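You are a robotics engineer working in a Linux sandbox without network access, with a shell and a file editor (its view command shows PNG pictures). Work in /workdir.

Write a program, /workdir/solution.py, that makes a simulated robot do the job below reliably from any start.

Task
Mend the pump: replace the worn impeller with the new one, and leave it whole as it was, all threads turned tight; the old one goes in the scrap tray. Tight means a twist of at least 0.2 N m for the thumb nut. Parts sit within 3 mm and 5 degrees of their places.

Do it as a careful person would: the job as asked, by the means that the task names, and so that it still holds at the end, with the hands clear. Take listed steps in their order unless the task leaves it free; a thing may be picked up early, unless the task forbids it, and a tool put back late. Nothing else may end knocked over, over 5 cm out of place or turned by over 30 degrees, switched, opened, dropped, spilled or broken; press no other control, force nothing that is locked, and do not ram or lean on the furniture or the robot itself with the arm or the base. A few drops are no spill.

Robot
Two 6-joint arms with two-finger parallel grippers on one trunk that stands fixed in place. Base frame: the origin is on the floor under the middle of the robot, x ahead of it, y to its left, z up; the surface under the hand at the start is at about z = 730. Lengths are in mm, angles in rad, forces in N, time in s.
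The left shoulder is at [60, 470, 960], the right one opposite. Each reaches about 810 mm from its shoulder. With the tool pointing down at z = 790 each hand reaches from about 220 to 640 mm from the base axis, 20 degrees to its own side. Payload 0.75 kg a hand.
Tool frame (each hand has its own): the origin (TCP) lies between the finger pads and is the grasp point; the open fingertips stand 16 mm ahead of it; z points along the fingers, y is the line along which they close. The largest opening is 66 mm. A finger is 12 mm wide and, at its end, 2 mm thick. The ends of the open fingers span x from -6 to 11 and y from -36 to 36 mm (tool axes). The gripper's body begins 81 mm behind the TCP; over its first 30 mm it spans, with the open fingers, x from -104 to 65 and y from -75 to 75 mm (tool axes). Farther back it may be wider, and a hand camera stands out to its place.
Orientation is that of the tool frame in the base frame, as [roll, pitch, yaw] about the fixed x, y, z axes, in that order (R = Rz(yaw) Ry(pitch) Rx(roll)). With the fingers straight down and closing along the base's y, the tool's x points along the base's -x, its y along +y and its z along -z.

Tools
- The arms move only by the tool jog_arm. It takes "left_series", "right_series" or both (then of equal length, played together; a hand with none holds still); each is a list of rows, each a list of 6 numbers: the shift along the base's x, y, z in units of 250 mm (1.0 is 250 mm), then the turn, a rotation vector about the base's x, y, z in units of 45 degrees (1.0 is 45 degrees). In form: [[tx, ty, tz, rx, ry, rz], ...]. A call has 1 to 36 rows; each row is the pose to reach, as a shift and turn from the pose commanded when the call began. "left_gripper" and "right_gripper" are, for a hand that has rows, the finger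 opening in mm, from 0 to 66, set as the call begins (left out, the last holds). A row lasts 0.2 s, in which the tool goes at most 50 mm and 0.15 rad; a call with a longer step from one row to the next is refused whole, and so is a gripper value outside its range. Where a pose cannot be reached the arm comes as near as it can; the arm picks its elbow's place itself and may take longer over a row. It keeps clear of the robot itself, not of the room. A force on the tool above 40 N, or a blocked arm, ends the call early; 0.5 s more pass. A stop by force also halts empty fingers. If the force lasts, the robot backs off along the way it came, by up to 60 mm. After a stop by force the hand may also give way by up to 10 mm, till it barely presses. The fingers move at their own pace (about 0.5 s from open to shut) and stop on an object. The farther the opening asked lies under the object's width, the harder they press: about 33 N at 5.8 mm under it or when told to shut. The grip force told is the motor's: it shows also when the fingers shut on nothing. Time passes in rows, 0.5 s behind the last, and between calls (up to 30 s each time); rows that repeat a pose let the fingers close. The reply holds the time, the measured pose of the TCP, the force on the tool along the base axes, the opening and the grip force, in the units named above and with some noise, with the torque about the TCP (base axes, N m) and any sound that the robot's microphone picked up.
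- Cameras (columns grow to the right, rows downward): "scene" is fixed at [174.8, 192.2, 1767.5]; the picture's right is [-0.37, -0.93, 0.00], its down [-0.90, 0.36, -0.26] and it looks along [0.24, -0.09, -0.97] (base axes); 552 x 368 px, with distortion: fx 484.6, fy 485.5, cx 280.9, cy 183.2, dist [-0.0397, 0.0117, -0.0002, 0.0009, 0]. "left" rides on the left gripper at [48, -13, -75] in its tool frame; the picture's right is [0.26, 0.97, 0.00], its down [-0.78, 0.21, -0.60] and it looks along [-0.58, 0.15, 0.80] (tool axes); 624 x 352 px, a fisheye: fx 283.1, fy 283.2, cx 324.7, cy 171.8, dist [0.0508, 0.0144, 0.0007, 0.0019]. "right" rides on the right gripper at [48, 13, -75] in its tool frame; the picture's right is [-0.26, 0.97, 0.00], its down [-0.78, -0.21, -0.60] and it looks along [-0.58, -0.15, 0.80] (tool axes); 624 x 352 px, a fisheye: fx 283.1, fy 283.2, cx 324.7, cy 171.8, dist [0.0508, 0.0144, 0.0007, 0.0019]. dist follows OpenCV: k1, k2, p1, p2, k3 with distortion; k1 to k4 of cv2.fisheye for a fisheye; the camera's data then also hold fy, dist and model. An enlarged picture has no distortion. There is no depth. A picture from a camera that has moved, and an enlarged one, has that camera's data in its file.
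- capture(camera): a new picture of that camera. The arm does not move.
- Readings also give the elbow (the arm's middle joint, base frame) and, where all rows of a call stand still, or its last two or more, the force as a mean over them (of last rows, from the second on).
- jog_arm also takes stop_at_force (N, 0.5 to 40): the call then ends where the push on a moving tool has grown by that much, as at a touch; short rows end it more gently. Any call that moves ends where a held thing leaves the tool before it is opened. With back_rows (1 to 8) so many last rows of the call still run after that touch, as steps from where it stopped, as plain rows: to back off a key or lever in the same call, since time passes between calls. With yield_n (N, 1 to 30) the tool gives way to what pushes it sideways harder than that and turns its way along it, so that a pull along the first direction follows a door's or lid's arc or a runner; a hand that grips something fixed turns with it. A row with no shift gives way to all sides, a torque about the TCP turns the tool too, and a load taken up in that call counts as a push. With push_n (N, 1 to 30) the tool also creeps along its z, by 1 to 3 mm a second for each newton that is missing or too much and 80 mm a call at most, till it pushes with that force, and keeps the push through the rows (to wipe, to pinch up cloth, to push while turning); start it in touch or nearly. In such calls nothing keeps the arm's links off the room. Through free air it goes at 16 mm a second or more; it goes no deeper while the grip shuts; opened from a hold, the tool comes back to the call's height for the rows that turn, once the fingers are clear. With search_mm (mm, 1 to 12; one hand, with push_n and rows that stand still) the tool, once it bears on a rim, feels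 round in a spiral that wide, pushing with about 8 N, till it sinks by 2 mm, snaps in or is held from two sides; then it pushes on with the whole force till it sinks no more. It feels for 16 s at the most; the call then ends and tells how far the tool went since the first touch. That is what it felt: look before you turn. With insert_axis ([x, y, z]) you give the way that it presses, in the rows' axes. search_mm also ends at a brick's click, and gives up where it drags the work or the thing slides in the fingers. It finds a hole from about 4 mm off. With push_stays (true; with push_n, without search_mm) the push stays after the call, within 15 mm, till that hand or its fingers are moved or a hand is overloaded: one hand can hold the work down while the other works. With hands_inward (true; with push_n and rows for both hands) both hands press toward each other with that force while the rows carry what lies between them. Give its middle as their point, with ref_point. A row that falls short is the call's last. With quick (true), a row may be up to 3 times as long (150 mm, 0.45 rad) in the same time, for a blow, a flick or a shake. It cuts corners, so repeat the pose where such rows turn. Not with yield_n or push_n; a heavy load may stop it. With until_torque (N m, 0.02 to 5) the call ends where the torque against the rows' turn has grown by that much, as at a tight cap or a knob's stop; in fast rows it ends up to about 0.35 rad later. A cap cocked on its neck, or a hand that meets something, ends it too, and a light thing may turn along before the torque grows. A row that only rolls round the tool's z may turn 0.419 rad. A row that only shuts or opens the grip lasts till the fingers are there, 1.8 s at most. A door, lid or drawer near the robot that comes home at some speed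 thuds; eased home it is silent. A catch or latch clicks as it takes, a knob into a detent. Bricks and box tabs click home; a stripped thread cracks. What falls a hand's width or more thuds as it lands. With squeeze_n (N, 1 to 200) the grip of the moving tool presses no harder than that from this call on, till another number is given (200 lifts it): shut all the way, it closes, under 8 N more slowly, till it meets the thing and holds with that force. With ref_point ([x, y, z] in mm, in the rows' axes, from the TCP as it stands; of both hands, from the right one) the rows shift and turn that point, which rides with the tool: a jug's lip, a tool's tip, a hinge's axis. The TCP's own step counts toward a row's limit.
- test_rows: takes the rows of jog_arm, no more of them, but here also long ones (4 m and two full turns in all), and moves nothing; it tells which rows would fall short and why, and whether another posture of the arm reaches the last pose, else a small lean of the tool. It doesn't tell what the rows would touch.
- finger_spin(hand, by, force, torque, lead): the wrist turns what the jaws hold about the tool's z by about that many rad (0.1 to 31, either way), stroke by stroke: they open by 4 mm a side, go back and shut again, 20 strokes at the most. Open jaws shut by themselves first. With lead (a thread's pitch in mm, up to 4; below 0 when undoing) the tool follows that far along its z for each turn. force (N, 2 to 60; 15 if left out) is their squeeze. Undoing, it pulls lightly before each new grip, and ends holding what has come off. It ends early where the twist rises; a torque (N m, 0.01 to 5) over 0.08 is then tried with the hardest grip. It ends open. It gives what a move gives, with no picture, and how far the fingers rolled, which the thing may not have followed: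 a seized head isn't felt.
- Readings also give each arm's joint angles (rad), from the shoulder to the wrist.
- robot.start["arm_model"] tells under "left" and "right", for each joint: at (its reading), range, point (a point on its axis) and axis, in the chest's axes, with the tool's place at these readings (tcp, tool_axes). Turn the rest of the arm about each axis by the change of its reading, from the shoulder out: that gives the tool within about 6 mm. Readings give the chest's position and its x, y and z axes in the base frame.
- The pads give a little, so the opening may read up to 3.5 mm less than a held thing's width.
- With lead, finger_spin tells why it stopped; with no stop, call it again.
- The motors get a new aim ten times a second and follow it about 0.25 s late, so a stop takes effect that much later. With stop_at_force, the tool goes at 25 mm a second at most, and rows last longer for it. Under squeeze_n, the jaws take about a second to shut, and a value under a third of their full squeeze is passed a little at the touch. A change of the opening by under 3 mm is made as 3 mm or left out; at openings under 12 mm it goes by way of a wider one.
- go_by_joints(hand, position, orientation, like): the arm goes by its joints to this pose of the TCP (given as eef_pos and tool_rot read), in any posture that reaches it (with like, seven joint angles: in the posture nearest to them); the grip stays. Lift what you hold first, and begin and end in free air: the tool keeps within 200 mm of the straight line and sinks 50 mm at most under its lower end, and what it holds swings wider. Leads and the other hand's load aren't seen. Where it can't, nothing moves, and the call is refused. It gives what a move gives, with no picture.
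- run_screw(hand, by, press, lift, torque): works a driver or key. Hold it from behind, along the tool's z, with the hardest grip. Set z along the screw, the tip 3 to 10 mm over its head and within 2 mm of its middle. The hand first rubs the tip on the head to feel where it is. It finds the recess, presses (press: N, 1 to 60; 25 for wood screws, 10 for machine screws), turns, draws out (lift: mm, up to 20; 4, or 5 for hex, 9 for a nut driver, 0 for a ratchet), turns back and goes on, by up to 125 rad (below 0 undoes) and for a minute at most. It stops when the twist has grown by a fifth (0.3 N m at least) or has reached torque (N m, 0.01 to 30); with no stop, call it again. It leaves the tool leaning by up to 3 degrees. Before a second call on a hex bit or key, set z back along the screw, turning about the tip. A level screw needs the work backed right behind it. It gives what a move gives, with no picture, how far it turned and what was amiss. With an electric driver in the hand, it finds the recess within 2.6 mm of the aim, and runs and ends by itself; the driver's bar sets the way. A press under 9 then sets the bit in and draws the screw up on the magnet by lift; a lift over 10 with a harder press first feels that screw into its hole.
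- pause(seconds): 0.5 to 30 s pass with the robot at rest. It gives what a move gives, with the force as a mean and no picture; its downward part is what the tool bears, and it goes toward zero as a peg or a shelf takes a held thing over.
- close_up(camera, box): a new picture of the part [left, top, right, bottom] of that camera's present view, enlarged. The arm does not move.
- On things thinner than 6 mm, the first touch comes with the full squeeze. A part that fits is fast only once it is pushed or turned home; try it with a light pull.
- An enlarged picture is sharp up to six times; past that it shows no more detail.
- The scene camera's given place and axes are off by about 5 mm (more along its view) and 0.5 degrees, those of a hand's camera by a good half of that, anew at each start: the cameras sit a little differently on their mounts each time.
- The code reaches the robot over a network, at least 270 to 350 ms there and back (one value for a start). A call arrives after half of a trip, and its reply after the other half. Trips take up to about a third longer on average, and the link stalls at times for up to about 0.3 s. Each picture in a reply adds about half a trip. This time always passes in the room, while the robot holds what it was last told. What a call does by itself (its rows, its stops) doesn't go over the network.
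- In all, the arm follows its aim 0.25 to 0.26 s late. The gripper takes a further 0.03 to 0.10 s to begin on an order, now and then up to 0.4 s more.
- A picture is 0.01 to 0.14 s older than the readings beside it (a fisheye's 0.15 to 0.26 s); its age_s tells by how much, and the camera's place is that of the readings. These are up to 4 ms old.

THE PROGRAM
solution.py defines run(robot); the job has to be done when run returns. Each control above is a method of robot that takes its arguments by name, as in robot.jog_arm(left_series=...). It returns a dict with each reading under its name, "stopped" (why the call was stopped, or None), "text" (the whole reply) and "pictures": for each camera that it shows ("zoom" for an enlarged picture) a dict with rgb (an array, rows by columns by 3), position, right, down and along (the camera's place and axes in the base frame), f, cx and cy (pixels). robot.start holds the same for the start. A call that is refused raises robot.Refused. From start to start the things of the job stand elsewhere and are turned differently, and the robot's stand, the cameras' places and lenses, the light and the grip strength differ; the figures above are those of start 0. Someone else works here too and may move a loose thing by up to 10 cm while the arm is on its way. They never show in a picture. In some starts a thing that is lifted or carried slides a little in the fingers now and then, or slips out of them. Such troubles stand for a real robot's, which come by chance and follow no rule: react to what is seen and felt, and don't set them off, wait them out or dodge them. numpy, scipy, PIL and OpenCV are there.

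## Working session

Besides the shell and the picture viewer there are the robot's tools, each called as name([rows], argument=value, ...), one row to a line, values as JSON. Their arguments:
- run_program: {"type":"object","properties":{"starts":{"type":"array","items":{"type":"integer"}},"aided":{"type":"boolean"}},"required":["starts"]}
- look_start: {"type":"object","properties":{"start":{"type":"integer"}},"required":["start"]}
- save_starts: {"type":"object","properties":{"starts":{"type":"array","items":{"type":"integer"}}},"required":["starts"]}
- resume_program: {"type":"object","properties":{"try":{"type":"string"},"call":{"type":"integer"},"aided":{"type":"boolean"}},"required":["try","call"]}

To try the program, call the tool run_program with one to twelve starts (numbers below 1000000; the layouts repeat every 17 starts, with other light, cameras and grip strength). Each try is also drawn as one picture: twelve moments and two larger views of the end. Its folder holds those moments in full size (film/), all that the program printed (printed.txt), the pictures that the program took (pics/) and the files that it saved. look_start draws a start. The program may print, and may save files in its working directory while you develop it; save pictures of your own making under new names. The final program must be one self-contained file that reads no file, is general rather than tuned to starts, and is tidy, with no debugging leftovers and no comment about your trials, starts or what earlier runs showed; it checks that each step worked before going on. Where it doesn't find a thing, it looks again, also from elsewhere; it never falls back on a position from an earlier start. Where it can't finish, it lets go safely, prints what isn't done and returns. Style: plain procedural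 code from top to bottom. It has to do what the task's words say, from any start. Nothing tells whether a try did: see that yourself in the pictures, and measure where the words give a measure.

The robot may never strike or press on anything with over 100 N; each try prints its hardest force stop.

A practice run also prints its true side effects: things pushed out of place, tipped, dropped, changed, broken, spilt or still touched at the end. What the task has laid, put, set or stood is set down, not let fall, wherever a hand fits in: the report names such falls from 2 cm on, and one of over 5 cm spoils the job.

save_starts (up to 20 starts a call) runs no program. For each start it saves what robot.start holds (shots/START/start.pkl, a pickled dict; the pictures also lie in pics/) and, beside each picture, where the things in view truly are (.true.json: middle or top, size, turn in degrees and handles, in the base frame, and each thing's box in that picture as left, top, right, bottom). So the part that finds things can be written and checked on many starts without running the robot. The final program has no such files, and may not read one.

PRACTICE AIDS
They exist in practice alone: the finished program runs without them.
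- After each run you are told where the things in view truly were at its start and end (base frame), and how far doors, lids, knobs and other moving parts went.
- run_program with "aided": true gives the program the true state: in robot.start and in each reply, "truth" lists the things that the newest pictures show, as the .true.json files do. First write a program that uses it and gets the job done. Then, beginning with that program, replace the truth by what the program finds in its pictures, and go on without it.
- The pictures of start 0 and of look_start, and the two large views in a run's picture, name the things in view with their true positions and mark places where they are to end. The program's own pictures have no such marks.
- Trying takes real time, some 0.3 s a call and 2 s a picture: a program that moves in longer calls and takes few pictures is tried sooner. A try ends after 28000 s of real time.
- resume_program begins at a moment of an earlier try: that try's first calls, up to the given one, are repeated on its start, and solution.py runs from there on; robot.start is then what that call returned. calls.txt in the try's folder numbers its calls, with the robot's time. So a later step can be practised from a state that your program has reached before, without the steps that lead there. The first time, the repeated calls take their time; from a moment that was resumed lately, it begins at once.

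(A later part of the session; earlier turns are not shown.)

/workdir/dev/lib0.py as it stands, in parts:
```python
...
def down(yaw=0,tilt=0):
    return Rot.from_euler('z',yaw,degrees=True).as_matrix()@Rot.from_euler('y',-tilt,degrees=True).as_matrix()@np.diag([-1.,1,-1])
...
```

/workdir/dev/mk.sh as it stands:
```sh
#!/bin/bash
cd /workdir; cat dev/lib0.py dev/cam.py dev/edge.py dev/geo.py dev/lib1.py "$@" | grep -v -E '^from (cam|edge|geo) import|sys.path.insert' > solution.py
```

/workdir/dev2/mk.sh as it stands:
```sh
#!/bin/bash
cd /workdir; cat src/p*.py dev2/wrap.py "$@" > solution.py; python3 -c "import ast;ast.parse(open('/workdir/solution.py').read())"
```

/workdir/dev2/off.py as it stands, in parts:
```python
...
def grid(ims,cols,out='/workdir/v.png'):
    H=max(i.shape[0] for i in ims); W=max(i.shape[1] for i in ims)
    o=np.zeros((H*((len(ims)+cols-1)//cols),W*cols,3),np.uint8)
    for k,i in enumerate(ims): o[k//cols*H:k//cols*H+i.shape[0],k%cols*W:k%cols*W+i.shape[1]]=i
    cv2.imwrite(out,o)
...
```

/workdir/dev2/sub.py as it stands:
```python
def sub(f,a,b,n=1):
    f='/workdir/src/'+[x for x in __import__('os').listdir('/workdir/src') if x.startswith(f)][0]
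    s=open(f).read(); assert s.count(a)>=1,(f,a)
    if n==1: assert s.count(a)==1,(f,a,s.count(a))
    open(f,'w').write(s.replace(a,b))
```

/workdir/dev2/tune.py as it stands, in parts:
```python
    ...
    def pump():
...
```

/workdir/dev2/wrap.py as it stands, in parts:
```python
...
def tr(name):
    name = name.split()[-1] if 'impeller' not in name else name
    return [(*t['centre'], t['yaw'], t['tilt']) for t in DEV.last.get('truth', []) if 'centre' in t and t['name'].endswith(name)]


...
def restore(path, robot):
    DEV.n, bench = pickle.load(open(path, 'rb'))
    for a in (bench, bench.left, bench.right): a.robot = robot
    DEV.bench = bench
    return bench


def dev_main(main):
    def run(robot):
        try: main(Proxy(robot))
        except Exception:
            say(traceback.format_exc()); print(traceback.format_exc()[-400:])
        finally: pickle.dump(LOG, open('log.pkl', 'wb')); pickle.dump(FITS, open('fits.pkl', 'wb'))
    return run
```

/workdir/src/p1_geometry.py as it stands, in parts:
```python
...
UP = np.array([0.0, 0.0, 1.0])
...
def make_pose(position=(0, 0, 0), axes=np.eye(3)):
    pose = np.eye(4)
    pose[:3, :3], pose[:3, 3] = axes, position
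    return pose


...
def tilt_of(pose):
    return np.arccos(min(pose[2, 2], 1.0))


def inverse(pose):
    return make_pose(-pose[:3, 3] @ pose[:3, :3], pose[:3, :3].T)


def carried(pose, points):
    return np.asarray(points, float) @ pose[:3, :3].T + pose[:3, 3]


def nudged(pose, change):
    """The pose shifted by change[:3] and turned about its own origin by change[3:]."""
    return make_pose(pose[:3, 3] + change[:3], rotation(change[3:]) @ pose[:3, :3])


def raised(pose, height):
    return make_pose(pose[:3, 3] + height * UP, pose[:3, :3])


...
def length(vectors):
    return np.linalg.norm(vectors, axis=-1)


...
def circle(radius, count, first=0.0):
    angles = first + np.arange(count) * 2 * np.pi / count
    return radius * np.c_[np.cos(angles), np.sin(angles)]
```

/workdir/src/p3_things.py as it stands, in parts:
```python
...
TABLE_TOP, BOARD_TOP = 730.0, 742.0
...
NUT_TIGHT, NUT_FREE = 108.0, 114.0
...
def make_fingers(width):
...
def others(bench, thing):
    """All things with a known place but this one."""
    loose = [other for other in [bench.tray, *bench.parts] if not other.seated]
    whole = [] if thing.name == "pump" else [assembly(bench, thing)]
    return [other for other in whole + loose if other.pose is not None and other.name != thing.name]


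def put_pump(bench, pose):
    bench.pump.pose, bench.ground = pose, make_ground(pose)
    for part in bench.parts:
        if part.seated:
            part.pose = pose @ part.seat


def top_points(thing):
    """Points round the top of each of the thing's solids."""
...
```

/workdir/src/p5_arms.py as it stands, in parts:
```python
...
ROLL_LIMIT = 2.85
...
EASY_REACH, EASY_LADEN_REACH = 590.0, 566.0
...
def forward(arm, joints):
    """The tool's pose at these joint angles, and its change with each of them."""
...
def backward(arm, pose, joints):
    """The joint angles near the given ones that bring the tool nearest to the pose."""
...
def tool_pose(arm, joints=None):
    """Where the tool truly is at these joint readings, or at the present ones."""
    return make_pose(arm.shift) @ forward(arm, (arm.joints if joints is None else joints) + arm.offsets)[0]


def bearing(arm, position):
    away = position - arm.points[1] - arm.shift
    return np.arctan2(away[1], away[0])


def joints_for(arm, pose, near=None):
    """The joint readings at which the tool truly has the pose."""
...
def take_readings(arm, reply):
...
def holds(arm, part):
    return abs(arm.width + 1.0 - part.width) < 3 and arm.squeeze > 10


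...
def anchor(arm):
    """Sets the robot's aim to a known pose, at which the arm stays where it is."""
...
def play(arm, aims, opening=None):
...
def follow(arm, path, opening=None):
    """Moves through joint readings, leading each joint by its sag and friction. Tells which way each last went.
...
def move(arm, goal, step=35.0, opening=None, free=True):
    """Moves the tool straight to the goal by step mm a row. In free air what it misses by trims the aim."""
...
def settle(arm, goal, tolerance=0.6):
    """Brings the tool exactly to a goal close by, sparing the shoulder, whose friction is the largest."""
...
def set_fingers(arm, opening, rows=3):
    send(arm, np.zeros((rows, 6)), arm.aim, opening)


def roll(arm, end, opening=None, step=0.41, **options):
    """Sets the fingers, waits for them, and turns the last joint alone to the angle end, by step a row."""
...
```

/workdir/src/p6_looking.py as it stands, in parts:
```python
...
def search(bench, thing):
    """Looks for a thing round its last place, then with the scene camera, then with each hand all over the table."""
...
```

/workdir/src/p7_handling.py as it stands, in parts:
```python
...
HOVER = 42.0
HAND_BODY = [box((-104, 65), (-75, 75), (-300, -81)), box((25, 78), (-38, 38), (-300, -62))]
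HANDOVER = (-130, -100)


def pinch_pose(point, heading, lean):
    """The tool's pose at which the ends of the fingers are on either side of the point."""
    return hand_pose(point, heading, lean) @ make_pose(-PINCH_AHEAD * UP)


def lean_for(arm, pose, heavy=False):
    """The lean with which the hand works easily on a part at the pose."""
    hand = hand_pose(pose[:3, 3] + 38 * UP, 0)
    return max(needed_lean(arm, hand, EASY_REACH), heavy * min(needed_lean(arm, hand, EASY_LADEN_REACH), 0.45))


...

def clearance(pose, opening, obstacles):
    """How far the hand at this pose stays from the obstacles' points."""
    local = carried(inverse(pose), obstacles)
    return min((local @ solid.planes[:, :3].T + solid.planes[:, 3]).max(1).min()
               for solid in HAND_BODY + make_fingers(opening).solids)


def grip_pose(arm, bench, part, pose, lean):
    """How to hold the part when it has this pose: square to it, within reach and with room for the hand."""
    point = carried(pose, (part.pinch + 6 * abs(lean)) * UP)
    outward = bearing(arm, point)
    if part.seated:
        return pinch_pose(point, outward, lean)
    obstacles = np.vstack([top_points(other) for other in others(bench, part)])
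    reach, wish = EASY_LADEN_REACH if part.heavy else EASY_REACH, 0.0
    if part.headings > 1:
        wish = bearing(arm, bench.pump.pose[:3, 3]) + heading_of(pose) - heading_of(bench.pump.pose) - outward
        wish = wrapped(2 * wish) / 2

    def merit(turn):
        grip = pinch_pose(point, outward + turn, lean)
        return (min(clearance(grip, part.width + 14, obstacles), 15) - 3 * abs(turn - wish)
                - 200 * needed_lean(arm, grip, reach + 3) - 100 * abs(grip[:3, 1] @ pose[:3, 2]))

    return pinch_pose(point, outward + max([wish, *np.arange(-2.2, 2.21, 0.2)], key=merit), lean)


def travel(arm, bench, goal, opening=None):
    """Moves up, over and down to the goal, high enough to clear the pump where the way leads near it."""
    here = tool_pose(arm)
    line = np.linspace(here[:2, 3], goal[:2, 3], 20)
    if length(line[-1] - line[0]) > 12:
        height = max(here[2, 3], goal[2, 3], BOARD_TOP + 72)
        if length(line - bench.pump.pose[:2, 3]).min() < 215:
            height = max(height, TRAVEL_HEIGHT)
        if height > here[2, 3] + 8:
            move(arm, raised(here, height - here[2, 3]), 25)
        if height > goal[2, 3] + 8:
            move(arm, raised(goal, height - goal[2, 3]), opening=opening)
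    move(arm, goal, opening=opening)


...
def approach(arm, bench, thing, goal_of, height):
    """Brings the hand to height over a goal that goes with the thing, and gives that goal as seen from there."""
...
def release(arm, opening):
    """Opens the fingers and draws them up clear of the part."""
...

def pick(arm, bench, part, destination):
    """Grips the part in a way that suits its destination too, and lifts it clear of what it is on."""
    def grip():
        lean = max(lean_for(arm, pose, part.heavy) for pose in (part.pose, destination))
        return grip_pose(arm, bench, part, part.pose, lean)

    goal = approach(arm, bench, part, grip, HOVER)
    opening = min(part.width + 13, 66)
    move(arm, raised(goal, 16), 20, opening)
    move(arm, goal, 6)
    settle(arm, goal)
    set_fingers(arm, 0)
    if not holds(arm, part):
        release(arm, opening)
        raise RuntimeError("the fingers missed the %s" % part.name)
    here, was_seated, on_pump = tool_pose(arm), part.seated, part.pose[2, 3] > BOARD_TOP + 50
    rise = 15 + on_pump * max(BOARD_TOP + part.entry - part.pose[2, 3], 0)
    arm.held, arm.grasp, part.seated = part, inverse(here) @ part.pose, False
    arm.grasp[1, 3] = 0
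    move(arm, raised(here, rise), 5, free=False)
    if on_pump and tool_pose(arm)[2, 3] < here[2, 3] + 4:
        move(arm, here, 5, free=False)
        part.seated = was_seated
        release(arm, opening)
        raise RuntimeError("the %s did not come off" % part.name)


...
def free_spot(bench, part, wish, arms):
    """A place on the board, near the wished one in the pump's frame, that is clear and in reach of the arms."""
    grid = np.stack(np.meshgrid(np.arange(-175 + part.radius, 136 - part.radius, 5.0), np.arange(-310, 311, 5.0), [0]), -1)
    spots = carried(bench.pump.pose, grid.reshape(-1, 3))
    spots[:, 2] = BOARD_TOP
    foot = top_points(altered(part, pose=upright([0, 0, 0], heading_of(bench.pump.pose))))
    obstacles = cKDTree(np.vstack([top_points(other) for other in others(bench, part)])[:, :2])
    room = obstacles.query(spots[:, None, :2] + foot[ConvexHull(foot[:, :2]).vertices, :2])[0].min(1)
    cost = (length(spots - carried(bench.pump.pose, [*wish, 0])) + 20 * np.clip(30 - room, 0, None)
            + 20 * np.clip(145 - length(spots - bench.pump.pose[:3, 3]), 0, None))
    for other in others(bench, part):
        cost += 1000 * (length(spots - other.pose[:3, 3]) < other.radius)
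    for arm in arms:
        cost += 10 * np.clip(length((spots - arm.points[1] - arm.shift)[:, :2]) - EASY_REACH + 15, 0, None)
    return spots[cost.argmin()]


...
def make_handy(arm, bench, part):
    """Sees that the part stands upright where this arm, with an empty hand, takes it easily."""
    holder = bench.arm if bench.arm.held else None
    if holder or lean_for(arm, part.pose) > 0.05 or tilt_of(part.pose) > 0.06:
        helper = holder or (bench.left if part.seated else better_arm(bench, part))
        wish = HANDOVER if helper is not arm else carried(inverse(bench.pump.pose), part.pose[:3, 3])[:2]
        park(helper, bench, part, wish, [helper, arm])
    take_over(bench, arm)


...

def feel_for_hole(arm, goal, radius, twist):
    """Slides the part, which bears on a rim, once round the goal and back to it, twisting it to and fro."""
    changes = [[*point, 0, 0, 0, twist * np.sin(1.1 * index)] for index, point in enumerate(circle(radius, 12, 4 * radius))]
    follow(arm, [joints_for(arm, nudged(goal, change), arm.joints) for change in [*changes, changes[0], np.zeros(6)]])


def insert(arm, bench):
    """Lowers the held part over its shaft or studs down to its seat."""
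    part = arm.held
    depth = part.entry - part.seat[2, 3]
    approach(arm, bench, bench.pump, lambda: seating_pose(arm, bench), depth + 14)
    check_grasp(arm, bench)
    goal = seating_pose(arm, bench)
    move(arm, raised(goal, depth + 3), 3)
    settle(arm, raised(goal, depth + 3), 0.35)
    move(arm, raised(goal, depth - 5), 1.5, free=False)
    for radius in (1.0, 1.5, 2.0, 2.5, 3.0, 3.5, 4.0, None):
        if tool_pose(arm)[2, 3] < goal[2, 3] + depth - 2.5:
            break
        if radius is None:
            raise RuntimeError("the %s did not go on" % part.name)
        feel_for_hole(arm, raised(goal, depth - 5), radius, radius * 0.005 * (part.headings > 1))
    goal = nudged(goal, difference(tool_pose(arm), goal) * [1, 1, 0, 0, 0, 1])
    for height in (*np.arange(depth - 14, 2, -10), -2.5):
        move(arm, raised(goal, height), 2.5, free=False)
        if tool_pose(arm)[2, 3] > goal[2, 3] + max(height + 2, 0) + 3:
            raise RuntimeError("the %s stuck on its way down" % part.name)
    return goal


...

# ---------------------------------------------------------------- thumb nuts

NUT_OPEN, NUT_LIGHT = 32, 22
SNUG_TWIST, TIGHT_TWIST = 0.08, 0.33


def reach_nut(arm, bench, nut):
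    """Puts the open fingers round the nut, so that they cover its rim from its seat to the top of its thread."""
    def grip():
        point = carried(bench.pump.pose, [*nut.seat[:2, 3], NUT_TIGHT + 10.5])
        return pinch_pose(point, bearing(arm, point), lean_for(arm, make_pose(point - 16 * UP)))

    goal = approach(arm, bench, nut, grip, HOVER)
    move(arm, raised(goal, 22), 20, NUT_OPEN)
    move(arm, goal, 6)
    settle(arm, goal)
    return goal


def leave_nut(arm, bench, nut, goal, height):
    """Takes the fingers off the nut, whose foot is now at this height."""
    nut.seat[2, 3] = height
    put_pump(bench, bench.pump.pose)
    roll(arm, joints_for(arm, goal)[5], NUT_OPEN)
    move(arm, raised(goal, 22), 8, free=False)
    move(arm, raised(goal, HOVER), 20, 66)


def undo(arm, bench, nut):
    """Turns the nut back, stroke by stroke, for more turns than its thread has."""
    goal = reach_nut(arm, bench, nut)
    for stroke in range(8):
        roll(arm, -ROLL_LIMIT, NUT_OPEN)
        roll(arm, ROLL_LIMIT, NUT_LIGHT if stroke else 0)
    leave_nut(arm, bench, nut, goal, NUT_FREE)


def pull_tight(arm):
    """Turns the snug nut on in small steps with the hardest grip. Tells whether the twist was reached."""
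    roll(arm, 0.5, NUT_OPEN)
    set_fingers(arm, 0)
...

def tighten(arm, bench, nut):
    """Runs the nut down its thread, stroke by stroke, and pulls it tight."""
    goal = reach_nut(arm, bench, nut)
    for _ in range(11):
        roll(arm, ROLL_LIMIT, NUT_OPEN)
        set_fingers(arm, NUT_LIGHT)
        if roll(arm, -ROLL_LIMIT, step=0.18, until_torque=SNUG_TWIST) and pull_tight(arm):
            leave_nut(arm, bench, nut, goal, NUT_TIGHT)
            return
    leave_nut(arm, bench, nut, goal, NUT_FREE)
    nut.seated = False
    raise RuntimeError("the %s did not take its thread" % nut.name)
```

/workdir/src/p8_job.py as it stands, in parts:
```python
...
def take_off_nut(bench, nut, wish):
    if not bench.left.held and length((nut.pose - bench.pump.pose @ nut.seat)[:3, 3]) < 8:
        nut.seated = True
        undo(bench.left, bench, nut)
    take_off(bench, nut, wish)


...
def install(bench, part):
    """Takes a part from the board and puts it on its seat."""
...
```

```bash
cd /workdir && rm -rf src_old4 && cp -r src src_old4 && python3 - <<'E'
exec(open('dev2/sub.py').read())
# --- insertion
sub('p7','''def feel_for_hole(arm, goal, radius, twist):
    """Slides the part, which bears on a rim, once round the goal and back to it, twisting it to and fro."""
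    changes = [[*point, 0, 0, 0, twist * np.sin(1.1 * index)] for index, point in enumerate(circle(radius, 12, 4 * radius))]
    follow(arm, [joints_for(arm, nudged(goal, change), arm.joints) for change in [*changes, changes[0], np.zeros(6)]])
''','''def feel_for_hole(arm, goal, radius):
    """Slides the held part, which bears on a rim, once round the goal and back to it, twisting it to and fro."""
    twists = 0.005 * radius * (arm.held.headings > 1) * np.sin(1.1 * np.arange(12))
    changes = np.c_[circle(radius, 12, 4 * radius), np.zeros((12, 3)), twists]
    follow(arm, [joints_for(arm, nudged(goal, change), arm.joints) for change in [*changes, changes[0], np.zeros(6)]])


def work_down(arm, goal, slack, widest):
    """Lowers the held part to the goal; while it stays more than slack above that, feels round ever wider."""
    move(arm, goal, 2, free=False)
    radius = 1.0
    while tool_pose(arm)[2, 3] > goal[2, 3] + slack:
        if radius > widest:
            raise RuntimeError("the %s did not go on" % arm.held.name)
        feel_for_hole(arm, goal, radius)
        radius += 0.5
''')
sub('p7','''    move(arm, raised(goal, depth - 5), 1.5, free=False)
    for radius in (1.0, 1.5, 2.0, 2.5, 3.0, 3.5, 4.0, None):
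        if tool_pose(arm)[2, 3] < goal[2, 3] + depth - 2.5:
            break
        if radius is None:
            raise RuntimeError("the %s did not go on" % part.name)
        feel_for_hole(arm, raised(goal, depth - 5), radius, radius * 0.005 * (part.headings > 1))
''','''    work_down(arm, raised(goal, depth - 5), 2.5, 4)
''')
sub('p7','''        move(arm, raised(goal, height), 2.5, free=False)
        if tool_pose(arm)[2, 3] > goal[2, 3] + max(height + 2, 0) + 3:
            raise RuntimeError("the %s stuck on its way down" % part.name)
''','''        work_down(arm, raised(goal, height), 5.3, 2)
''')
# --- crowding
sub('p7','''HANDOVER = (-130, -100)
''','''HANDOVER = (-130, -100)
ENOUGH_ROOM = 5.0
''')
sub('p7','''def clearance(pose, opening, obstacles):
    """How far the hand at this pose stays from the obstacles' points."""
    local = carried(inverse(pose), obstacles)
    return min((local @ solid.planes[:, :3].T + solid.planes[:, 3]).max(1).min()
               for solid in HAND_BODY + make_fingers(opening).solids)
''','''def obstacles(bench, part):
    """Points on all the other things, and on the slope of the leaflet that stands behind the board."""
    leaflet = [(165 + 0.35 * z, y, z) for y in range(-260, 261, 40) for z in range(0, 261, 20)]
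    return np.vstack([carried(bench.pump.pose, leaflet), *map(top_points, others(bench, part))])


def clearance(pose, part, points):
    """How far the hand at this pose, opened for the part, stays from the points."""
    local = carried(inverse(pose), points)
    return min((local @ solid.planes[:, :3].T + solid.planes[:, 3]).max(1).min()
               for solid in HAND_BODY + make_fingers(part.width + 14).solids)
''')
sub('p7','''    obstacles = np.vstack([top_points(other) for other in others(bench, part)])
    reach, wish''','''    points = obstacles(bench, part)
    reach, wish''')
sub('p7','min(clearance(grip, part.width + 14, obstacles), 15)','min(clearance(grip, part, points), 15)')
sub('p7','''def travel(arm''','''def room_to_grip(arm, bench, part, lean):
    """The room that the hand has when it grips the part with this lean, as far as it matters."""
    if part.seated:
        return ENOUGH_ROOM
    return min(clearance(grip_pose(arm, bench, part, part.pose, lean), part, obstacles(bench, part)), ENOUGH_ROOM)


def travel(arm''')
sub('p7','''        lean = max(lean_for(arm, pose, part.heavy) for pose in (part.pose, destination))
        return''','''        lean = max(lean_for(arm, pose, part.heavy) for pose in (part.pose, destination))
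        if room_to_grip(arm, bench, part, lean) < ENOUGH_ROOM:
            lean = max((lean, 0.2, -0.2, 0.4, -0.4), key=lambda lean: room_to_grip(arm, bench, part, lean))
        return''')
sub('p7','''    move(arm, goal, 6)
    settle(arm, goal)
    set_fingers(arm, 0)
''','''    move(arm, goal, 6)
    if tool_pose(arm)[2, 3] > goal[2, 3] + 7:
        raise RuntimeError("something is in the way of the hand")
    settle(arm, goal)
    set_fingers(arm, 0)
''')
sub('p7','''    obstacles = cKDTree(np.vstack([top_points(other) for other in others(bench, part)])[:, :2])
    room = obstacles.query(spots[:, None, :2] + foot[ConvexHull(foot[:, :2]).vertices, :2])[0].min(1)
    cost = (length(spots - carried(bench.pump.pose, [*wish, 0])) + 20 * np.clip(30 - room, 0, None)
            + 20 * np.clip(145 - length(spots - bench.pump.pose[:3, 3]), 0, None))
''','''    foot = foot[ConvexHull(foot[:, :2]).vertices, :2]
    room = cKDTree(obstacles(bench, part)[:, :2]).query(spots[:, None, :2] + foot)[0].min(1)
    cost = length(grid - wish) + 20 * (np.maximum(30 - room, 0) + np.maximum(145 - length(grid * [1, 0.81]), 0))
''')
sub('p7','''    grid = np.stack(np.meshgrid(np.arange(-175 + part.radius, 136 - part.radius, 5.0), np.arange(-310, 311, 5.0), [0]), -1)
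    spots = carried(bench.pump.pose, grid.reshape(-1, 3))
    spots[:, 2] = BOARD_TOP
''','''    grid = np.mgrid[-175 + part.radius:min(136 - part.radius, 76):5, -310:311:5].reshape(2, -1).T
    spots = np.c_[carried(bench.pump.pose, grid @ np.eye(2, 3))[:, :2], np.full(len(grid), BOARD_TOP)]
''')
sub('p7','''        cost += 10 * np.clip(length((spots - arm.points[1] - arm.shift)[:, :2]) - EASY_REACH + 15, 0, None)''',
'''        cost += 10 * np.maximum(length((spots - arm.points[1] - arm.shift)[:, :2]) - EASY_REACH + 15, 0)''')
sub('p7','''    if holder or lean_for(arm, part.pose) > 0.05 or tilt_of(part.pose) > 0.06:
''','''    if (holder or lean_for(arm, part.pose) > 0.05 or tilt_of(part.pose) > 0.06
            or room_to_grip(arm, bench, part, 0) < ENOUGH_ROOM):
''')
# --- nuts
sub('p8','''    if not bench.left.held and length((nut.pose - bench.pump.pose @ nut.seat)[:3, 3]) < 8:
''','''    on_stud = length((nut.pose - bench.pump.pose @ nut.seat)[:3, 3]) < 8 and tilt_of(nut.pose) < 0.06
    if on_stud and not bench.left.held:
''')
sub('p7','''def tighten(arm, bench, nut):
    """Runs the nut down its thread, stroke by stroke, and pulls it tight."""
    goal = reach_nut(arm, bench, nut)
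    for _ in range(11):
        roll(arm, ROLL_LIMIT, NUT_OPEN)
        set_fingers(arm, NUT_LIGHT)
        if roll(arm, -ROLL_LIMIT, step=0.18, until_torque=SNUG_TWIST) and pull_tight(arm):
            leave_nut(arm, bench, nut, goal, NUT_TIGHT)
            return
    leave_nut(arm, bench, nut, goal, NUT_FREE)
    nut.seated = False
''','''def bear_down(arm, depth):
    """Lowers the aim, so that the hand bears on what it holds."""
    if abs(depth) > 1:
        play(arm, [backward(arm, raised(forward(arm, arm.aim)[0], -depth), arm.aim)])


def tighten(arm, bench, nut):
    """Runs the nut down its thread, stroke by stroke, and pulls it tight.

    A leaning hand would lever a loose nut off its stud, so it bears down till the thread has taken.
    """
    goal = reach_nut(arm, bench, nut)
    for stroke in range(11):
        depth = PUSH * length(goal[:2, 2]) * (stroke < 2)
        roll(arm, ROLL_LIMIT, NUT_OPEN)
        set_fingers(arm, NUT_LIGHT)
        bear_down(arm, depth)
        snug = roll(arm, -ROLL_LIMIT, step=0.18, until_torque=SNUG_TWIST)
        if snug and pull_tight(arm):
            leave_nut(arm, bench, nut, goal, NUT_TIGHT)
            return
        if arm.squeeze < 2.5:
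            break
        bear_down(arm, 0 if snug else -depth)
    leave_nut(arm, bench, nut, goal, NUT_FREE)
    nut.seated = False
''')
sub('p7','''SNUG_TWIST, TIGHT_TWIST = 0.08, 0.33
''','''SNUG_TWIST, TIGHT_TWIST = 0.08, 0.33
PUSH = 25.0
''')
E
grep -h "roll -2.850" runs/03[23]_*/dev.txt | grep None | awk '{print $NF}' | sort -n | uniq -c | head -12; grep -c "" src/p7*
```

```text
     10 0
      1 1
      1 7
      3 12
     17 13
      9 14
     36 15
     90 16
      4 17
     40 18
     51 19
      5 20
364
```

```bash
cd /workdir && python3 - <<'E'
exec(open('dev2/sub.py').read())
sub('p8','''    on_stud = length((nut.pose - bench.pump.pose @ nut.seat)[:3, 3]) < 8 and tilt_of(nut.pose) < 0.06
    if on_stud and not bench.left.held:
''','''    if not bench.left.held and is_near_seat(bench, nut):
''')
sub('p7','''def pick(arm''','''def is_near_seat(bench, part):
    return length((part.pose - bench.pump.pose @ part.seat)[:3, 3]) < 8 and tilt_of(part.pose) < 0.06


def pick(arm''')
sub('p7','''    here, was_seated, on_pump = tool_pose(arm), part.seated, part.pose[2, 3] > BOARD_TOP + 50
''','''    here, on_seat, on_pump = tool_pose(arm), is_near_seat(bench, part), part.pose[2, 3] > BOARD_TOP + 50
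''')
sub('p7','part.seated = was_seated','part.seated = on_seat')
E
cat > dev2/x14.py <<'E'

def experiment(robot):
    bench = restore('/workdir/runs/033_start109/state_11.pkl', robot)
    arm=bench.left; nut=bench.nuts[0]
    take_readings(arm, robot.start)
    install(bench,nut)
    rng=np.random.default_rng(1)
    for k in range(16):
        push=(0,25)[k%2]
        try:
            goal=reach_nut(arm,bench,nut); out=[]
            for stroke in range(2):
                depth=push*length(goal[:2,2])
                roll(arm, ROLL_LIMIT, NUT_OPEN); set_fingers(arm, NUT_LIGHT); z0=tool_pose(arm)[2,3]-742; s0=arm.squeeze
                bear_down(arm,depth)
                roll(arm,0,step=0.18); z1=tool_pose(arm)[2,3]-742; t1=[t[2:] for t in tr('nut') if t[2]>800]
                snug=roll(arm,-ROLL_LIMIT,step=0.18,until_torque=SNUG_TWIST)
                out.append('z %.0f %.0f %.0f sq %.0f %.0f mid %s end %s%s'%(z0,z1,tool_pose(arm)[2,3]-742,s0,arm.squeeze,[(t[0],t[2]) for t in t1],[(t[2],t[4]) for t in tr('nut') if t[2]>800],' SNUG'*snug))
                if arm.squeeze<2.5: break
                bear_down(arm,0 if snug else -depth)
            print(k,push,' | '.join(out))
            if arm.squeeze<2.5: print('LOST'); return
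            for stroke in range(3):
                roll(arm, -ROLL_LIMIT, NUT_OPEN); roll(arm, ROLL_LIMIT, NUT_LIGHT)
            leave_nut(arm,bench,nut,goal,NUT_FREE)
            pick(arm,bench,nut,nut.pose)
            nut.seat[2,3]=NUT_FREE
            insert(arm,bench); nut.seated=True; release(arm,35); put_pump(bench,bench.pump.pose)
        except RuntimeError as e:
            print(k,e); return
run = dev_main(experiment)
E
dev2/mk.sh dev2/x14.py
```

```text
(no output)
```

resume_program(try="033_start109", call=385, aided=true)

```text
start 109: the program ran to its end; ended at 1078 s after 95 calls; force stops 0; side effects: none; picture: runs/035_start109/film.png
truly, at the start (base frame, mm): new impeller middle [442.0, -59.0, 753.0], turned -92.0 degrees; pump cover middle [479.0, 80.0, 852.0], turned -90.0 degrees; inlet strainer middle [479.0, 80.0, 863.0], turned -90.0 degrees; thumb nut middle [479.0, 146.0, 858.0], turned -90.0 degrees; thumb nut middle [479.0, 14.0, 858.0], turned -90.0 degrees; scrap tray top [389.0, -190.0, 746.0], turned -90.0 degrees; coolant pump middle [486.0, 80.0, 802.0], turned -90.0 degrees; pump board middle [459.0, 80.0, 742.0], turned -90.0 degrees; scrap tray middle [389.0, -190.0, 754.0], turned -90.0 degrees
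truly, at the end (base frame, mm): pump cover middle [476.0, 90.0, 852.0], turned -90.0 degrees; inlet strainer middle [474.0, 91.0, 863.0], turned -90.0 degrees; thumb nut middle [476.0, 270.0, 750.0], turned 23.0 degrees; thumb nut middle [477.0, 25.0, 865.0], turned 45.0 degrees; worn impeller middle [385.0, -178.0, 757.0], turned -119.0 degrees; scrap tray top [384.0, -179.0, 746.0], turned -90.0 degrees; coolant pump middle [482.0, 91.0, 802.0], turned -90.0 degrees; pump board middle [454.0, 91.0, 742.0], turned -90.0 degrees; scrap tray middle [384.0, -179.0, 754.0], turned -90.0 degrees; leaflet middle [776.0, 81.0, 863.0], turned -93.0 degrees
0 0 z 129 129 130 sq 13 14 mid [(863.0, 0)] end [(863.0, 0)] | z 128 130 130 sq 13 12 mid [(863.0, 0)] end [(862.0, 0)]
1 25 z 128 126 126 sq 14 5 mid [(864.0, 0)] end [(864.0, 0)] SNUG | z 134 127 128 sq 0 0 mid [(865.0, 6)] end [(865.0, 23)] SNUG
LOST
```

```bash
cd /workdir && tail -42 runs/035_start109/dev.txt | sed -E 's/ +/ /g' | cut -c1-190
```

```text
[432 983s] roll 2.850 at 2.832 22 [ -1.7 -64.85 130.36] F [ 4.5 -6.1 2. ] T [ 0.05 -0.06 -0.01] w 24.8 14
[433 988s] roll -2.850 at -2.838 32 [ -1.21 -63.74 128.65] F [-3.5 2.9 -2.5] T [-0.08 -0.08 -0.01] w 31.5 0
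[434 992s] roll 2.850 at 2.835 22 [ 0.9 -62.74 130.25] F [ 2.3 -2. 1.4] T [-0.05 0. -0.01] w 23.4 8
[435 995s] roll -0.042 at -0.027 32 [ -0.18 -63.77 135.65] F [-6. 7.1 -1. ] T [-0.1 -0.07 0.01] w 32.5 0
[436 997s] move left (470.0 12.6 893.4 | h -47.5 tilt 8.3 -9.0) off [ 1.24 -0.28 0.91 0.02 0.15 -0.14] F [-5. 5.5 -1.9] T [-0.07 -0.05 0.01] w 32.5 0
[437 999s] move left (470.0 12.6 913.4 | h -47.5 tilt 8.3 -9.0) off [ 1.51 -1.47 3.6 -0.32 -0.43 -0.23] F [ 5.6 -6.2 1.3] T [0.06 0.1 0. ] w 66.1 0
[437 999s] PICK left right thumb nut
[438 1001s] move left (469.9 12.7 921.8 | h -47.5 tilt 8.8 -9.6) off [-0.6 -1.77 -6.14 0.14 0.45 -0.07] F [ 8.4 -9.8 1.8] T [0.08 0.11 0. ] w 66.1 0
[439 1001s] fit 8 pump share 0.74 n 209 (470.4 78.5 742.9 | h -0.1 tilt 0.0 0.0) moved [-1.23 1.6 0.7 -0.04 0.01 -0. ] [(486.0, 79.0, 802.0, -90.0, 0)]
[440 1004s] move left (468.6 14.3 896.5 | h -47.5 tilt 8.8 -9.6) off [ 0.02 -0.72 0.94 -0.11 -0.05 -0.11] F [ 0.6 -0.9 -0.7] T [-0.09 -0.1 -0.02] w 38.8 0
[441 1006s] move left (468.6 14.3 880.5 | h -47.5 tilt 8.8 -9.6) off [ 0.28 0.15 -1.46 0.34 0.03 0.24] F [ 0.9 -1. -0.8] T [-0.11 -0.08 -0.02] w 38.8 0
[445 1012s] settle 4 off [ 0.09 0.14 -0.66 0.36 0.19 0.1 ] trim [ 0. -7.09 20.75 1.58 -17.13 -1.06]
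[446 1014s] fingers 0 F [ 6.4 -8.1 1.3] T [0.06 0.1 0.07] w 24.8 33
[447 1016s] move left (468.4 14.4 899.8 | h -47.4 tilt 8.6 -9.3) off [-1.16 0.53 -0.71 -0.03 0.12 0.07] F [-3.2 4.2 -3.3] T [-0.07 -0.12 0.02] w 24.8 33
[447 1016s] INSERT left
[448 1018s] move left (468.5 14.5 899.7 | h -47.5 tilt 8.5 -9.4) off [-0.25 0.82 0.99 0.16 -0.01 0.19] F [-1.2 1.6 -0.9] T [-0.11 -0.08 0.02] w 24.8 33
[449 1018s] fit 9 pump share 0.80 n 217 (470.2 78.5 742.8 | h -0.2 tilt 0.0 0.0) moved [-0.16 0. -0.1 -0.02 0.02 -0.11] [(486.0, 79.0, 802.0, -90.0, 0)]
[449 1018s] CHECK_GRASP left
[450 1018s] fit 10 right thumb nut share 1.00 n 47 (469.8 13.1 878.5 | h 0.1 tilt -0.1 -0.1) moved [-0.19 -0.18 0.34 -0.01 -0.01 -0. ] [(481.0, 259.0, 750.0, 23.0, 0), (479.0, 14.0, 885.0, 9
[450 1018s] fit 11 right thumb nut share 1.00 n 47 (469.6 13.2 878.7 | h 0.1 tilt 0.3 -0.1) moved [-0.38 -0.11 0.51 -0.08 0.35 -0. ] [(481.0, 259.0, 750.0, 23.0, 0), (479.0, 14.0, 885.0, 9.0
[451 1022s] move left (468.4 14.6 888.3 | h -47.5 tilt 8.5 -9.3) off [-1.31 0.72 -3.16 -0.07 0.16 -0.06] F [-1.7 1.8 -1.1] T [-0.16 -0.07 -0.01] w 24.8 33
[455 1028s] settle 4 off [ 0.21 0.11 0.33 -0.11 -0.24 -0.06] trim [ -0.01 -5.2 18.05 2.16 -16.27 -1.41]
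[456 1031s] move left (468.4 14.6 880.3 | h -47.5 tilt 8.5 -9.3) off [-0.41 -0.26 -0.45 -0.2 0.04 -0.06] F [ 2.4 -2.5 0.2] T [0.05 0.11 0.04] w 24.8 33
[457 1033s] move left (468.0 14.4 876.8 | h -47.6 tilt 8.5 -9.4) off [ 0.5 -0.3 4.44 -0.27 -0.23 -0.02] F [ 2.3 -4.3 1.1] T [ 0.09 0.09 -0.03] w 24.8 33
[458 1034s] fingers 35 F [-1.9 2.7 -0.5] T [-0.03 -0.07 0.01] w 34.6 0
[459 1036s] move left (469.1 13.5 892.5 | h -47.6 tilt 8.8 -9.7) off [-0.17 -0.15 -0.8 0.01 0.08 0.03] F [-4.5 4.9 -2.5] T [-0.1 -0.04 -0.01] w 34.6 0
[460 1039s] move left (469.1 13.5 922.5 | h -47.6 tilt 8.8 -9.7) off [ 0.14 0.19 1.2 0.1 0.15 -0.01] F [-5.5 6.1 -3. ] T [-0.11 -0.06 -0.04] w 65.8 0
[461 1041s] move left (468.5 14.1 914.1 | h -47.5 tilt 7.9 -8.6) off [-0.78 0.33 3.68 -0.32 -0.16 -0.1 ] F [-3.2 4.1 -1.3] T [ 0.01 -0.02 0.01] w 65.8 0
[462 1041s] fit 12 pump share 0.77 n 231 (469.9 78.0 743.3 | h 0.0 tilt 0.0 0.0) moved [-0.39 -0.44 0.52 -0.04 0.01 0.22] [(486.0, 79.0, 802.0, -90.0, 0)]
[463 1044s] move left (468.3 13.7 894.6 | h -47.6 tilt 8.1 -8.8) off [-0.16 0.12 2.97 -0.03 -0.05 -0.07] F [-5.2 4.5 -2. ] T [-0.07 0. 0.01] w 31.8 0
[464 1046s] move left (468.3 13.7 872.6 | h -47.6 tilt 8.1 -8.8) off [-0.53 0.53 -1.82 0.03 0.14 -0.07] F [ 0.1 1.7 -0.9] T [-0.11 -0.05 -0.01] w 31.8 0
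[468 1052s] settle 4 off [ 1.19 -0.88 2.88 -0.37 -0.19 -0.18] trim [ 0.66 -3.31 16.45 0.49 -15.37 1.73]
[469 1055s] roll 2.850 at 2.836 32 [ -1.15 -64.37 126.64] F [ 6.3 -6.5 0. ] T [ 0.09 0.09 -0.01] w 31.8 0
[470 1057s] fingers 22 F [ 8.3 -8.9 4.7] T [ 0.05 0.16 -0.01] w 24.8 14
[472 1062s] roll 0.000 at 0.067 None [ -5.46 -61.76 124.35] F [-8.5 8.4 7.5] T [-0.07 0.74 0.84] w 23.1 7
[473 1064s] STOP stopped in row 3 (left hand): the torque grew by the amount asked; the commanded pose is now the measured one
[474 1065s] roll -2.850 at -0.017 None [ -5.77 -60.36 124.85] F [-0.3 0.5 3.6] T [ 0.02 -0.02 0.08] w 23.1 5
[475 1068s] roll 2.850 at 2.815 32 [-13.61 -78.06 132.35] F [ 8.4 -18.2 1.3] T [ 0.04 0.01 -0.44] w 32.2 0
[476 1070s] fingers 22 F [ 5.3 -12.9 -2.6] T [-0.21 -0.13 -0.39] w 22.4 0
[478 1075s] roll 0.000 at 0.004 None [-26.04 -79.03 125.77] F [-2.6 -8.9 2.9] T [0.03 0.04 0.03] w 21.0 0
[479 1077s] STOP stopped in row 3 (left hand): the torque grew by the amount asked; the commanded pose is now the measured one
[480 1078s] roll -2.850 at -0.254 None [-24.94 -78.13 127.06] F [ 1.4 -1.4 1.2] T [ 0.04 0.07 -0.02] w 22.4 0
```

```bash
cd /workdir && cat > dev2/nutz.py <<'E'
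import re,glob,sys,numpy as np
for f in sorted(glob.glob('/workdir/runs/%s_*/dev.txt'%sys.argv[1])):
    cur=None; out=[]; lean=0
    for l in open(f):
        m=re.search(r'\] (UNDO|TIGHTEN) left (\w+)',l)
        if m: cur=[m.group(1)[0]+m.group(2)[0],[],0,None]; out.append(cur)
        m=re.search(r'move left \(.*tilt (\S+) (\S+)\)',l)
        if m and cur and not cur[1]: cur[2]=np.hypot(float(m.group(1)),float(m.group(2)))
        m=re.search(r'roll \S+ at \S+ \S+ \[\s*(\S+)\s+(\S+)\s+(\S+)\s*\]',l)
        if m and cur: cur[1].append([float(x) for x in m.groups()])
    s=[]
    for n,p,lean,_ in out:
        p=np.array(p)
        if len(p) and lean>float(sys.argv[2]): s.append('%s lean %.0f z %.0f/%.1f/%.0f xy %.1f'%(n,lean,p[:,2].min(),p[:,2].mean(),p[:,2].max(),np.hypot(p[:,0],abs(p[:,1])-66).max()))
    if s: print(f.split('/')[-2],' | '.join(s))
E
python3 dev2/nutz.py '03[0-3]' 3; echo; python3 dev2/nutz.py '033' -1 | head -4
```

```text
032_start19 Ur lean 11 z 131/133.2/136 xy 2.5 | Tr lean 11 z 129/134.1/138 xy 5.2
032_start24 Ur lean 12 z 130/132.3/135 xy 3.0 | Tr lean 12 z 128/133.5/137 xy 3.0
032_start27 Ur lean 13 z 130/133.0/136 xy 3.8 | Tr lean 13 z 128/129.8/131 xy 4.2
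032_start33 Ur lean 5 z 131/132.2/135 xy 2.2 | Tr lean 5 z 127/130.2/132 xy 2.8
033_start101 Ur lean 4 z 128/129.8/132 xy 2.1 | Tr lean 5 z 130/132.2/133 xy 2.1
033_start104 Ur lean 11 z 130/134.4/137 xy 3.0 | Tr lean 12 z 128/131.3/133 xy 4.2
033_start105 Tr lean 3 z 127/129.5/135 xy 2.1
033_start109 Ur lean 12 z 131/132.5/135 xy 2.9 | Tr lean 12 z 126/130.8/138 xy 3.7 | Tr lean 12 z 123/130.1/134 xy 4.4

033_start100 Ur lean 0 z 129/132.8/135 xy 1.5 | Ul lean 0 z 130/131.6/133 xy 2.3 | Tr lean 0 z 129/130.3/133 xy 1.1 | Tl lean 0 z 127/128.1/130 xy 1.7
033_start101 Ur lean 4 z 128/129.8/132 xy 2.1 | Ul lean 0 z 131/133.3/134 xy 2.1 | Tr lean 5 z 130/132.2/133 xy 2.1 | Tl lean 0 z 128/128.8/130 xy 1.0
033_start102 Ur lean 0 z 130/132.5/134 xy 1.6 | Ul lean 0 z 130/131.8/133 xy 0.9 | Tr lean 0 z 128/128.2/129 xy 1.3 | Tl lean 0 z 128/128.7/130 xy 1.2
033_start103 Ur lean 0 z 130/134.1/137 xy 1.5 | Ul lean 0 z 130/132.3/134 xy 1.3 | Tr lean 0 z 127/129.1/130 xy 1.1 | Tl lean 0 z 128/128.4/130 xy 1.8
```

```bash
cd /workdir && python3 - <<'E'
exec(open('dev2/sub.py').read())
s=open('src/p7_handling.py').read()
i=s.index('# ---------------------------------------------------------------- thumb nuts')
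s=s[:i]+'''# ---------------------------------------------------------------- thumb nuts

NUT_OPEN, NUT_LIGHT = 32, 22
SNUG_TWIST, TIGHT_TWIST = 0.08, 0.33


def reach_nut(arm, bench, nut):
    """Brings the hand over the nut. Gives the pose at which the fingers cover its rim when it is down."""
    def grip():
        point = carried(bench.pump.pose, [*nut.seat[:2, 3], NUT_TIGHT + 11])
        return pinch_pose(point, bearing(arm, point), lean_for(arm, make_pose(point - 16 * UP)))

    goal = approach(arm, bench, nut, grip, HOVER)
    move(arm, raised(goal, 22), 20, NUT_OPEN)
    return goal


def encircle(arm, goal):
    """Puts the open fingers round the nut, with an aim at which the arm stays while the wrist rolls."""
    move(arm, goal, 6)
    settle(arm, goal)
    arm.trim[2:] = 0
    anchor(arm)


def let_go(arm, goal):
    roll(arm, joints_for(arm, goal)[5], NUT_OPEN)


def leave_nut(arm, bench, nut, goal, height):
    """Takes the fingers off the nut, whose foot is now at this height."""
    nut.seat[2, 3] = height
    put_pump(bench, bench.pump.pose)
    let_go(arm, goal)
    move(arm, raised(goal, 22), 8, free=False)
    move(arm, raised(goal, HOVER), 20, 66)


def undo(arm, bench, nut):
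    """Turns the nut back, stroke by stroke, for more turns than its thread has."""
    goal = reach_nut(arm, bench, nut)
    encircle(arm, goal)
    for stroke in range(8):
        roll(arm, -ROLL_LIMIT, NUT_OPEN)
        roll(arm, ROLL_LIMIT, NUT_LIGHT if stroke else 0)
    leave_nut(arm, bench, nut, goal, NUT_FREE)


def pull_tight(arm):
    """Turns the snug nut on in small steps with the hardest grip. Tells whether the twist was reached."""
    roll(arm, 0.5, NUT_OPEN)
    set_fingers(arm, 0)
    twists = [0.0]
    for _ in range(16):
        roll(arm, arm.aim[5] - (0.06 if twists[-1] < TIGHT_TWIST else 0.01))
        twists.append(-arm.torque @ tool_pose(arm)[:3, 2])
        if min(twists[-2:]) > TIGHT_TWIST:
            return True
    return False


def tighten(arm, bench, nut):
    """Runs the nut down its thread, stroke by stroke and with the hand following it, and pulls it tight."""
    goal = reach_nut(arm, bench, nut)
    encircle(arm, raised(goal, 4))
    for stroke in range(11):
        if stroke == 3:
            let_go(arm, goal)
            encircle(arm, goal)
        roll(arm, ROLL_LIMIT, NUT_OPEN)
        set_fingers(arm, NUT_LIGHT)
        if roll(arm, -ROLL_LIMIT, step=0.18, until_torque=SNUG_TWIST) and pull_tight(arm):
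            leave_nut(arm, bench, nut, goal, NUT_TIGHT)
            return
        if arm.squeeze < 2.5:
            break
    leave_nut(arm, bench, nut, goal, NUT_FREE)
    nut.seated = False
    raise RuntimeError("the %s did not take its thread" % nut.name)


'''
open('src/p7_handling.py','w').write(s)
E
cat > dev2/x14.py <<'E'

def experiment(robot):
    bench = restore('/workdir/runs/033_start109/state_11.pkl', robot)
    arm=bench.left; nut=bench.nuts[0]
    take_readings(arm, robot.start)
    install(bench,nut)
    for k in range(14):
        try:
            goal=reach_nut(arm,bench,nut); out=[]; encircle(arm,raised(goal,4))
            for stroke in range(2):
                roll(arm, ROLL_LIMIT, NUT_OPEN); set_fingers(arm, NUT_LIGHT); z0=tool_pose(arm)[2,3]-742; s0=arm.squeeze
                snug=roll(arm,-ROLL_LIMIT,step=0.18,until_torque=SNUG_TWIST)
                out.append('z %.0f %.0f sq %.0f %.0f end %s%s'%(z0,tool_pose(arm)[2,3]-742,s0,arm.squeeze,[(t[2],t[4]) for t in tr('nut') if t[2]>800],' SNUG'*snug))
                if arm.squeeze<2.5: break
            print(k,' | '.join(out))
            if arm.squeeze<2.5: print('LOST'); return
            for stroke in range(3):
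                roll(arm, -ROLL_LIMIT, NUT_OPEN); roll(arm, ROLL_LIMIT, NUT_LIGHT)
            leave_nut(arm,bench,nut,goal,NUT_FREE)
            pick(arm,bench,nut,nut.pose)
            nut.seat[2,3]=NUT_FREE
            insert(arm,bench); nut.seated=True; release(arm,35); put_pump(bench,bench.pump.pose)
        except RuntimeError as e:
            print(k,e); return
run = dev_main(experiment)
E
dev2/mk.sh dev2/x14.py
```

```text
(no output)
```

resume_program(try="033_start109", call=385, aided=true)

```text
start 109: the program ran to its end; ended at 1459 s after 227 calls; force stops 0; side effects: none; picture: runs/036_start109/film.png
truly, at the start (base frame, mm): new impeller middle [442.0, -59.0, 753.0], turned -92.0 degrees; pump cover middle [479.0, 80.0, 852.0], turned -90.0 degrees; inlet strainer middle [479.0, 80.0, 863.0], turned -90.0 degrees; thumb nut middle [479.0, 146.0, 858.0], turned -90.0 degrees; thumb nut middle [479.0, 14.0, 858.0], turned -90.0 degrees; scrap tray top [389.0, -190.0, 746.0], turned -90.0 degrees; coolant pump middle [486.0, 80.0, 802.0], turned -90.0 degrees; pump board middle [459.0, 80.0, 742.0], turned -90.0 degrees; scrap tray middle [389.0, -190.0, 754.0], turned -90.0 degrees
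truly, at the end (base frame, mm): pump cover middle [486.0, 71.0, 852.0], turned -90.0 degrees; inlet strainer middle [486.0, 71.0, 863.0], turned -90.0 degrees; thumb nut middle [485.0, 252.0, 750.0], turned 23.0 degrees; thumb nut middle [486.0, 5.0, 862.0], turned -65.0 degrees; worn impeller middle [395.0, -197.0, 757.0], turned -118.0 degrees; scrap tray top [394.0, -198.0, 746.0], turned -90.0 degrees; coolant pump middle [493.0, 71.0, 802.0], turned -90.0 degrees; pump board middle [465.0, 72.0, 742.0], turned -90.0 degrees; scrap tray middle [394.0, -198.0, 754.0], turned -90.0 degrees; leaflet middle [776.0, 81.0, 863.0], turned -93.0 degrees
0 z 134 134 sq 13 15 end [(863.0, 0)] | z 136 135 sq 12 15 end [(862.0, 0)]
1 z 136 136 sq 16 14 end [(868.0, 6)] | z 134 135 sq 12 15 end [(863.0, 0)]
2 z 137 136 sq 12 15 end [(863.0, 0)] | z 137 137 sq 13 14 end [(862.0, 0)]
3 z 134 134 sq 12 17 end [(863.0, 0)] | z 136 136 sq 13 14 end [(862.0, 0)]
4 z 136 136 sq 12 15 end [(863.0, 0)] | z 136 138 sq 13 14 end [(862.0, 0)]
4 the left arm fell short: stopped in row 10 (left hand): the held thing left the tool; the commanded pose is now the measured one
```

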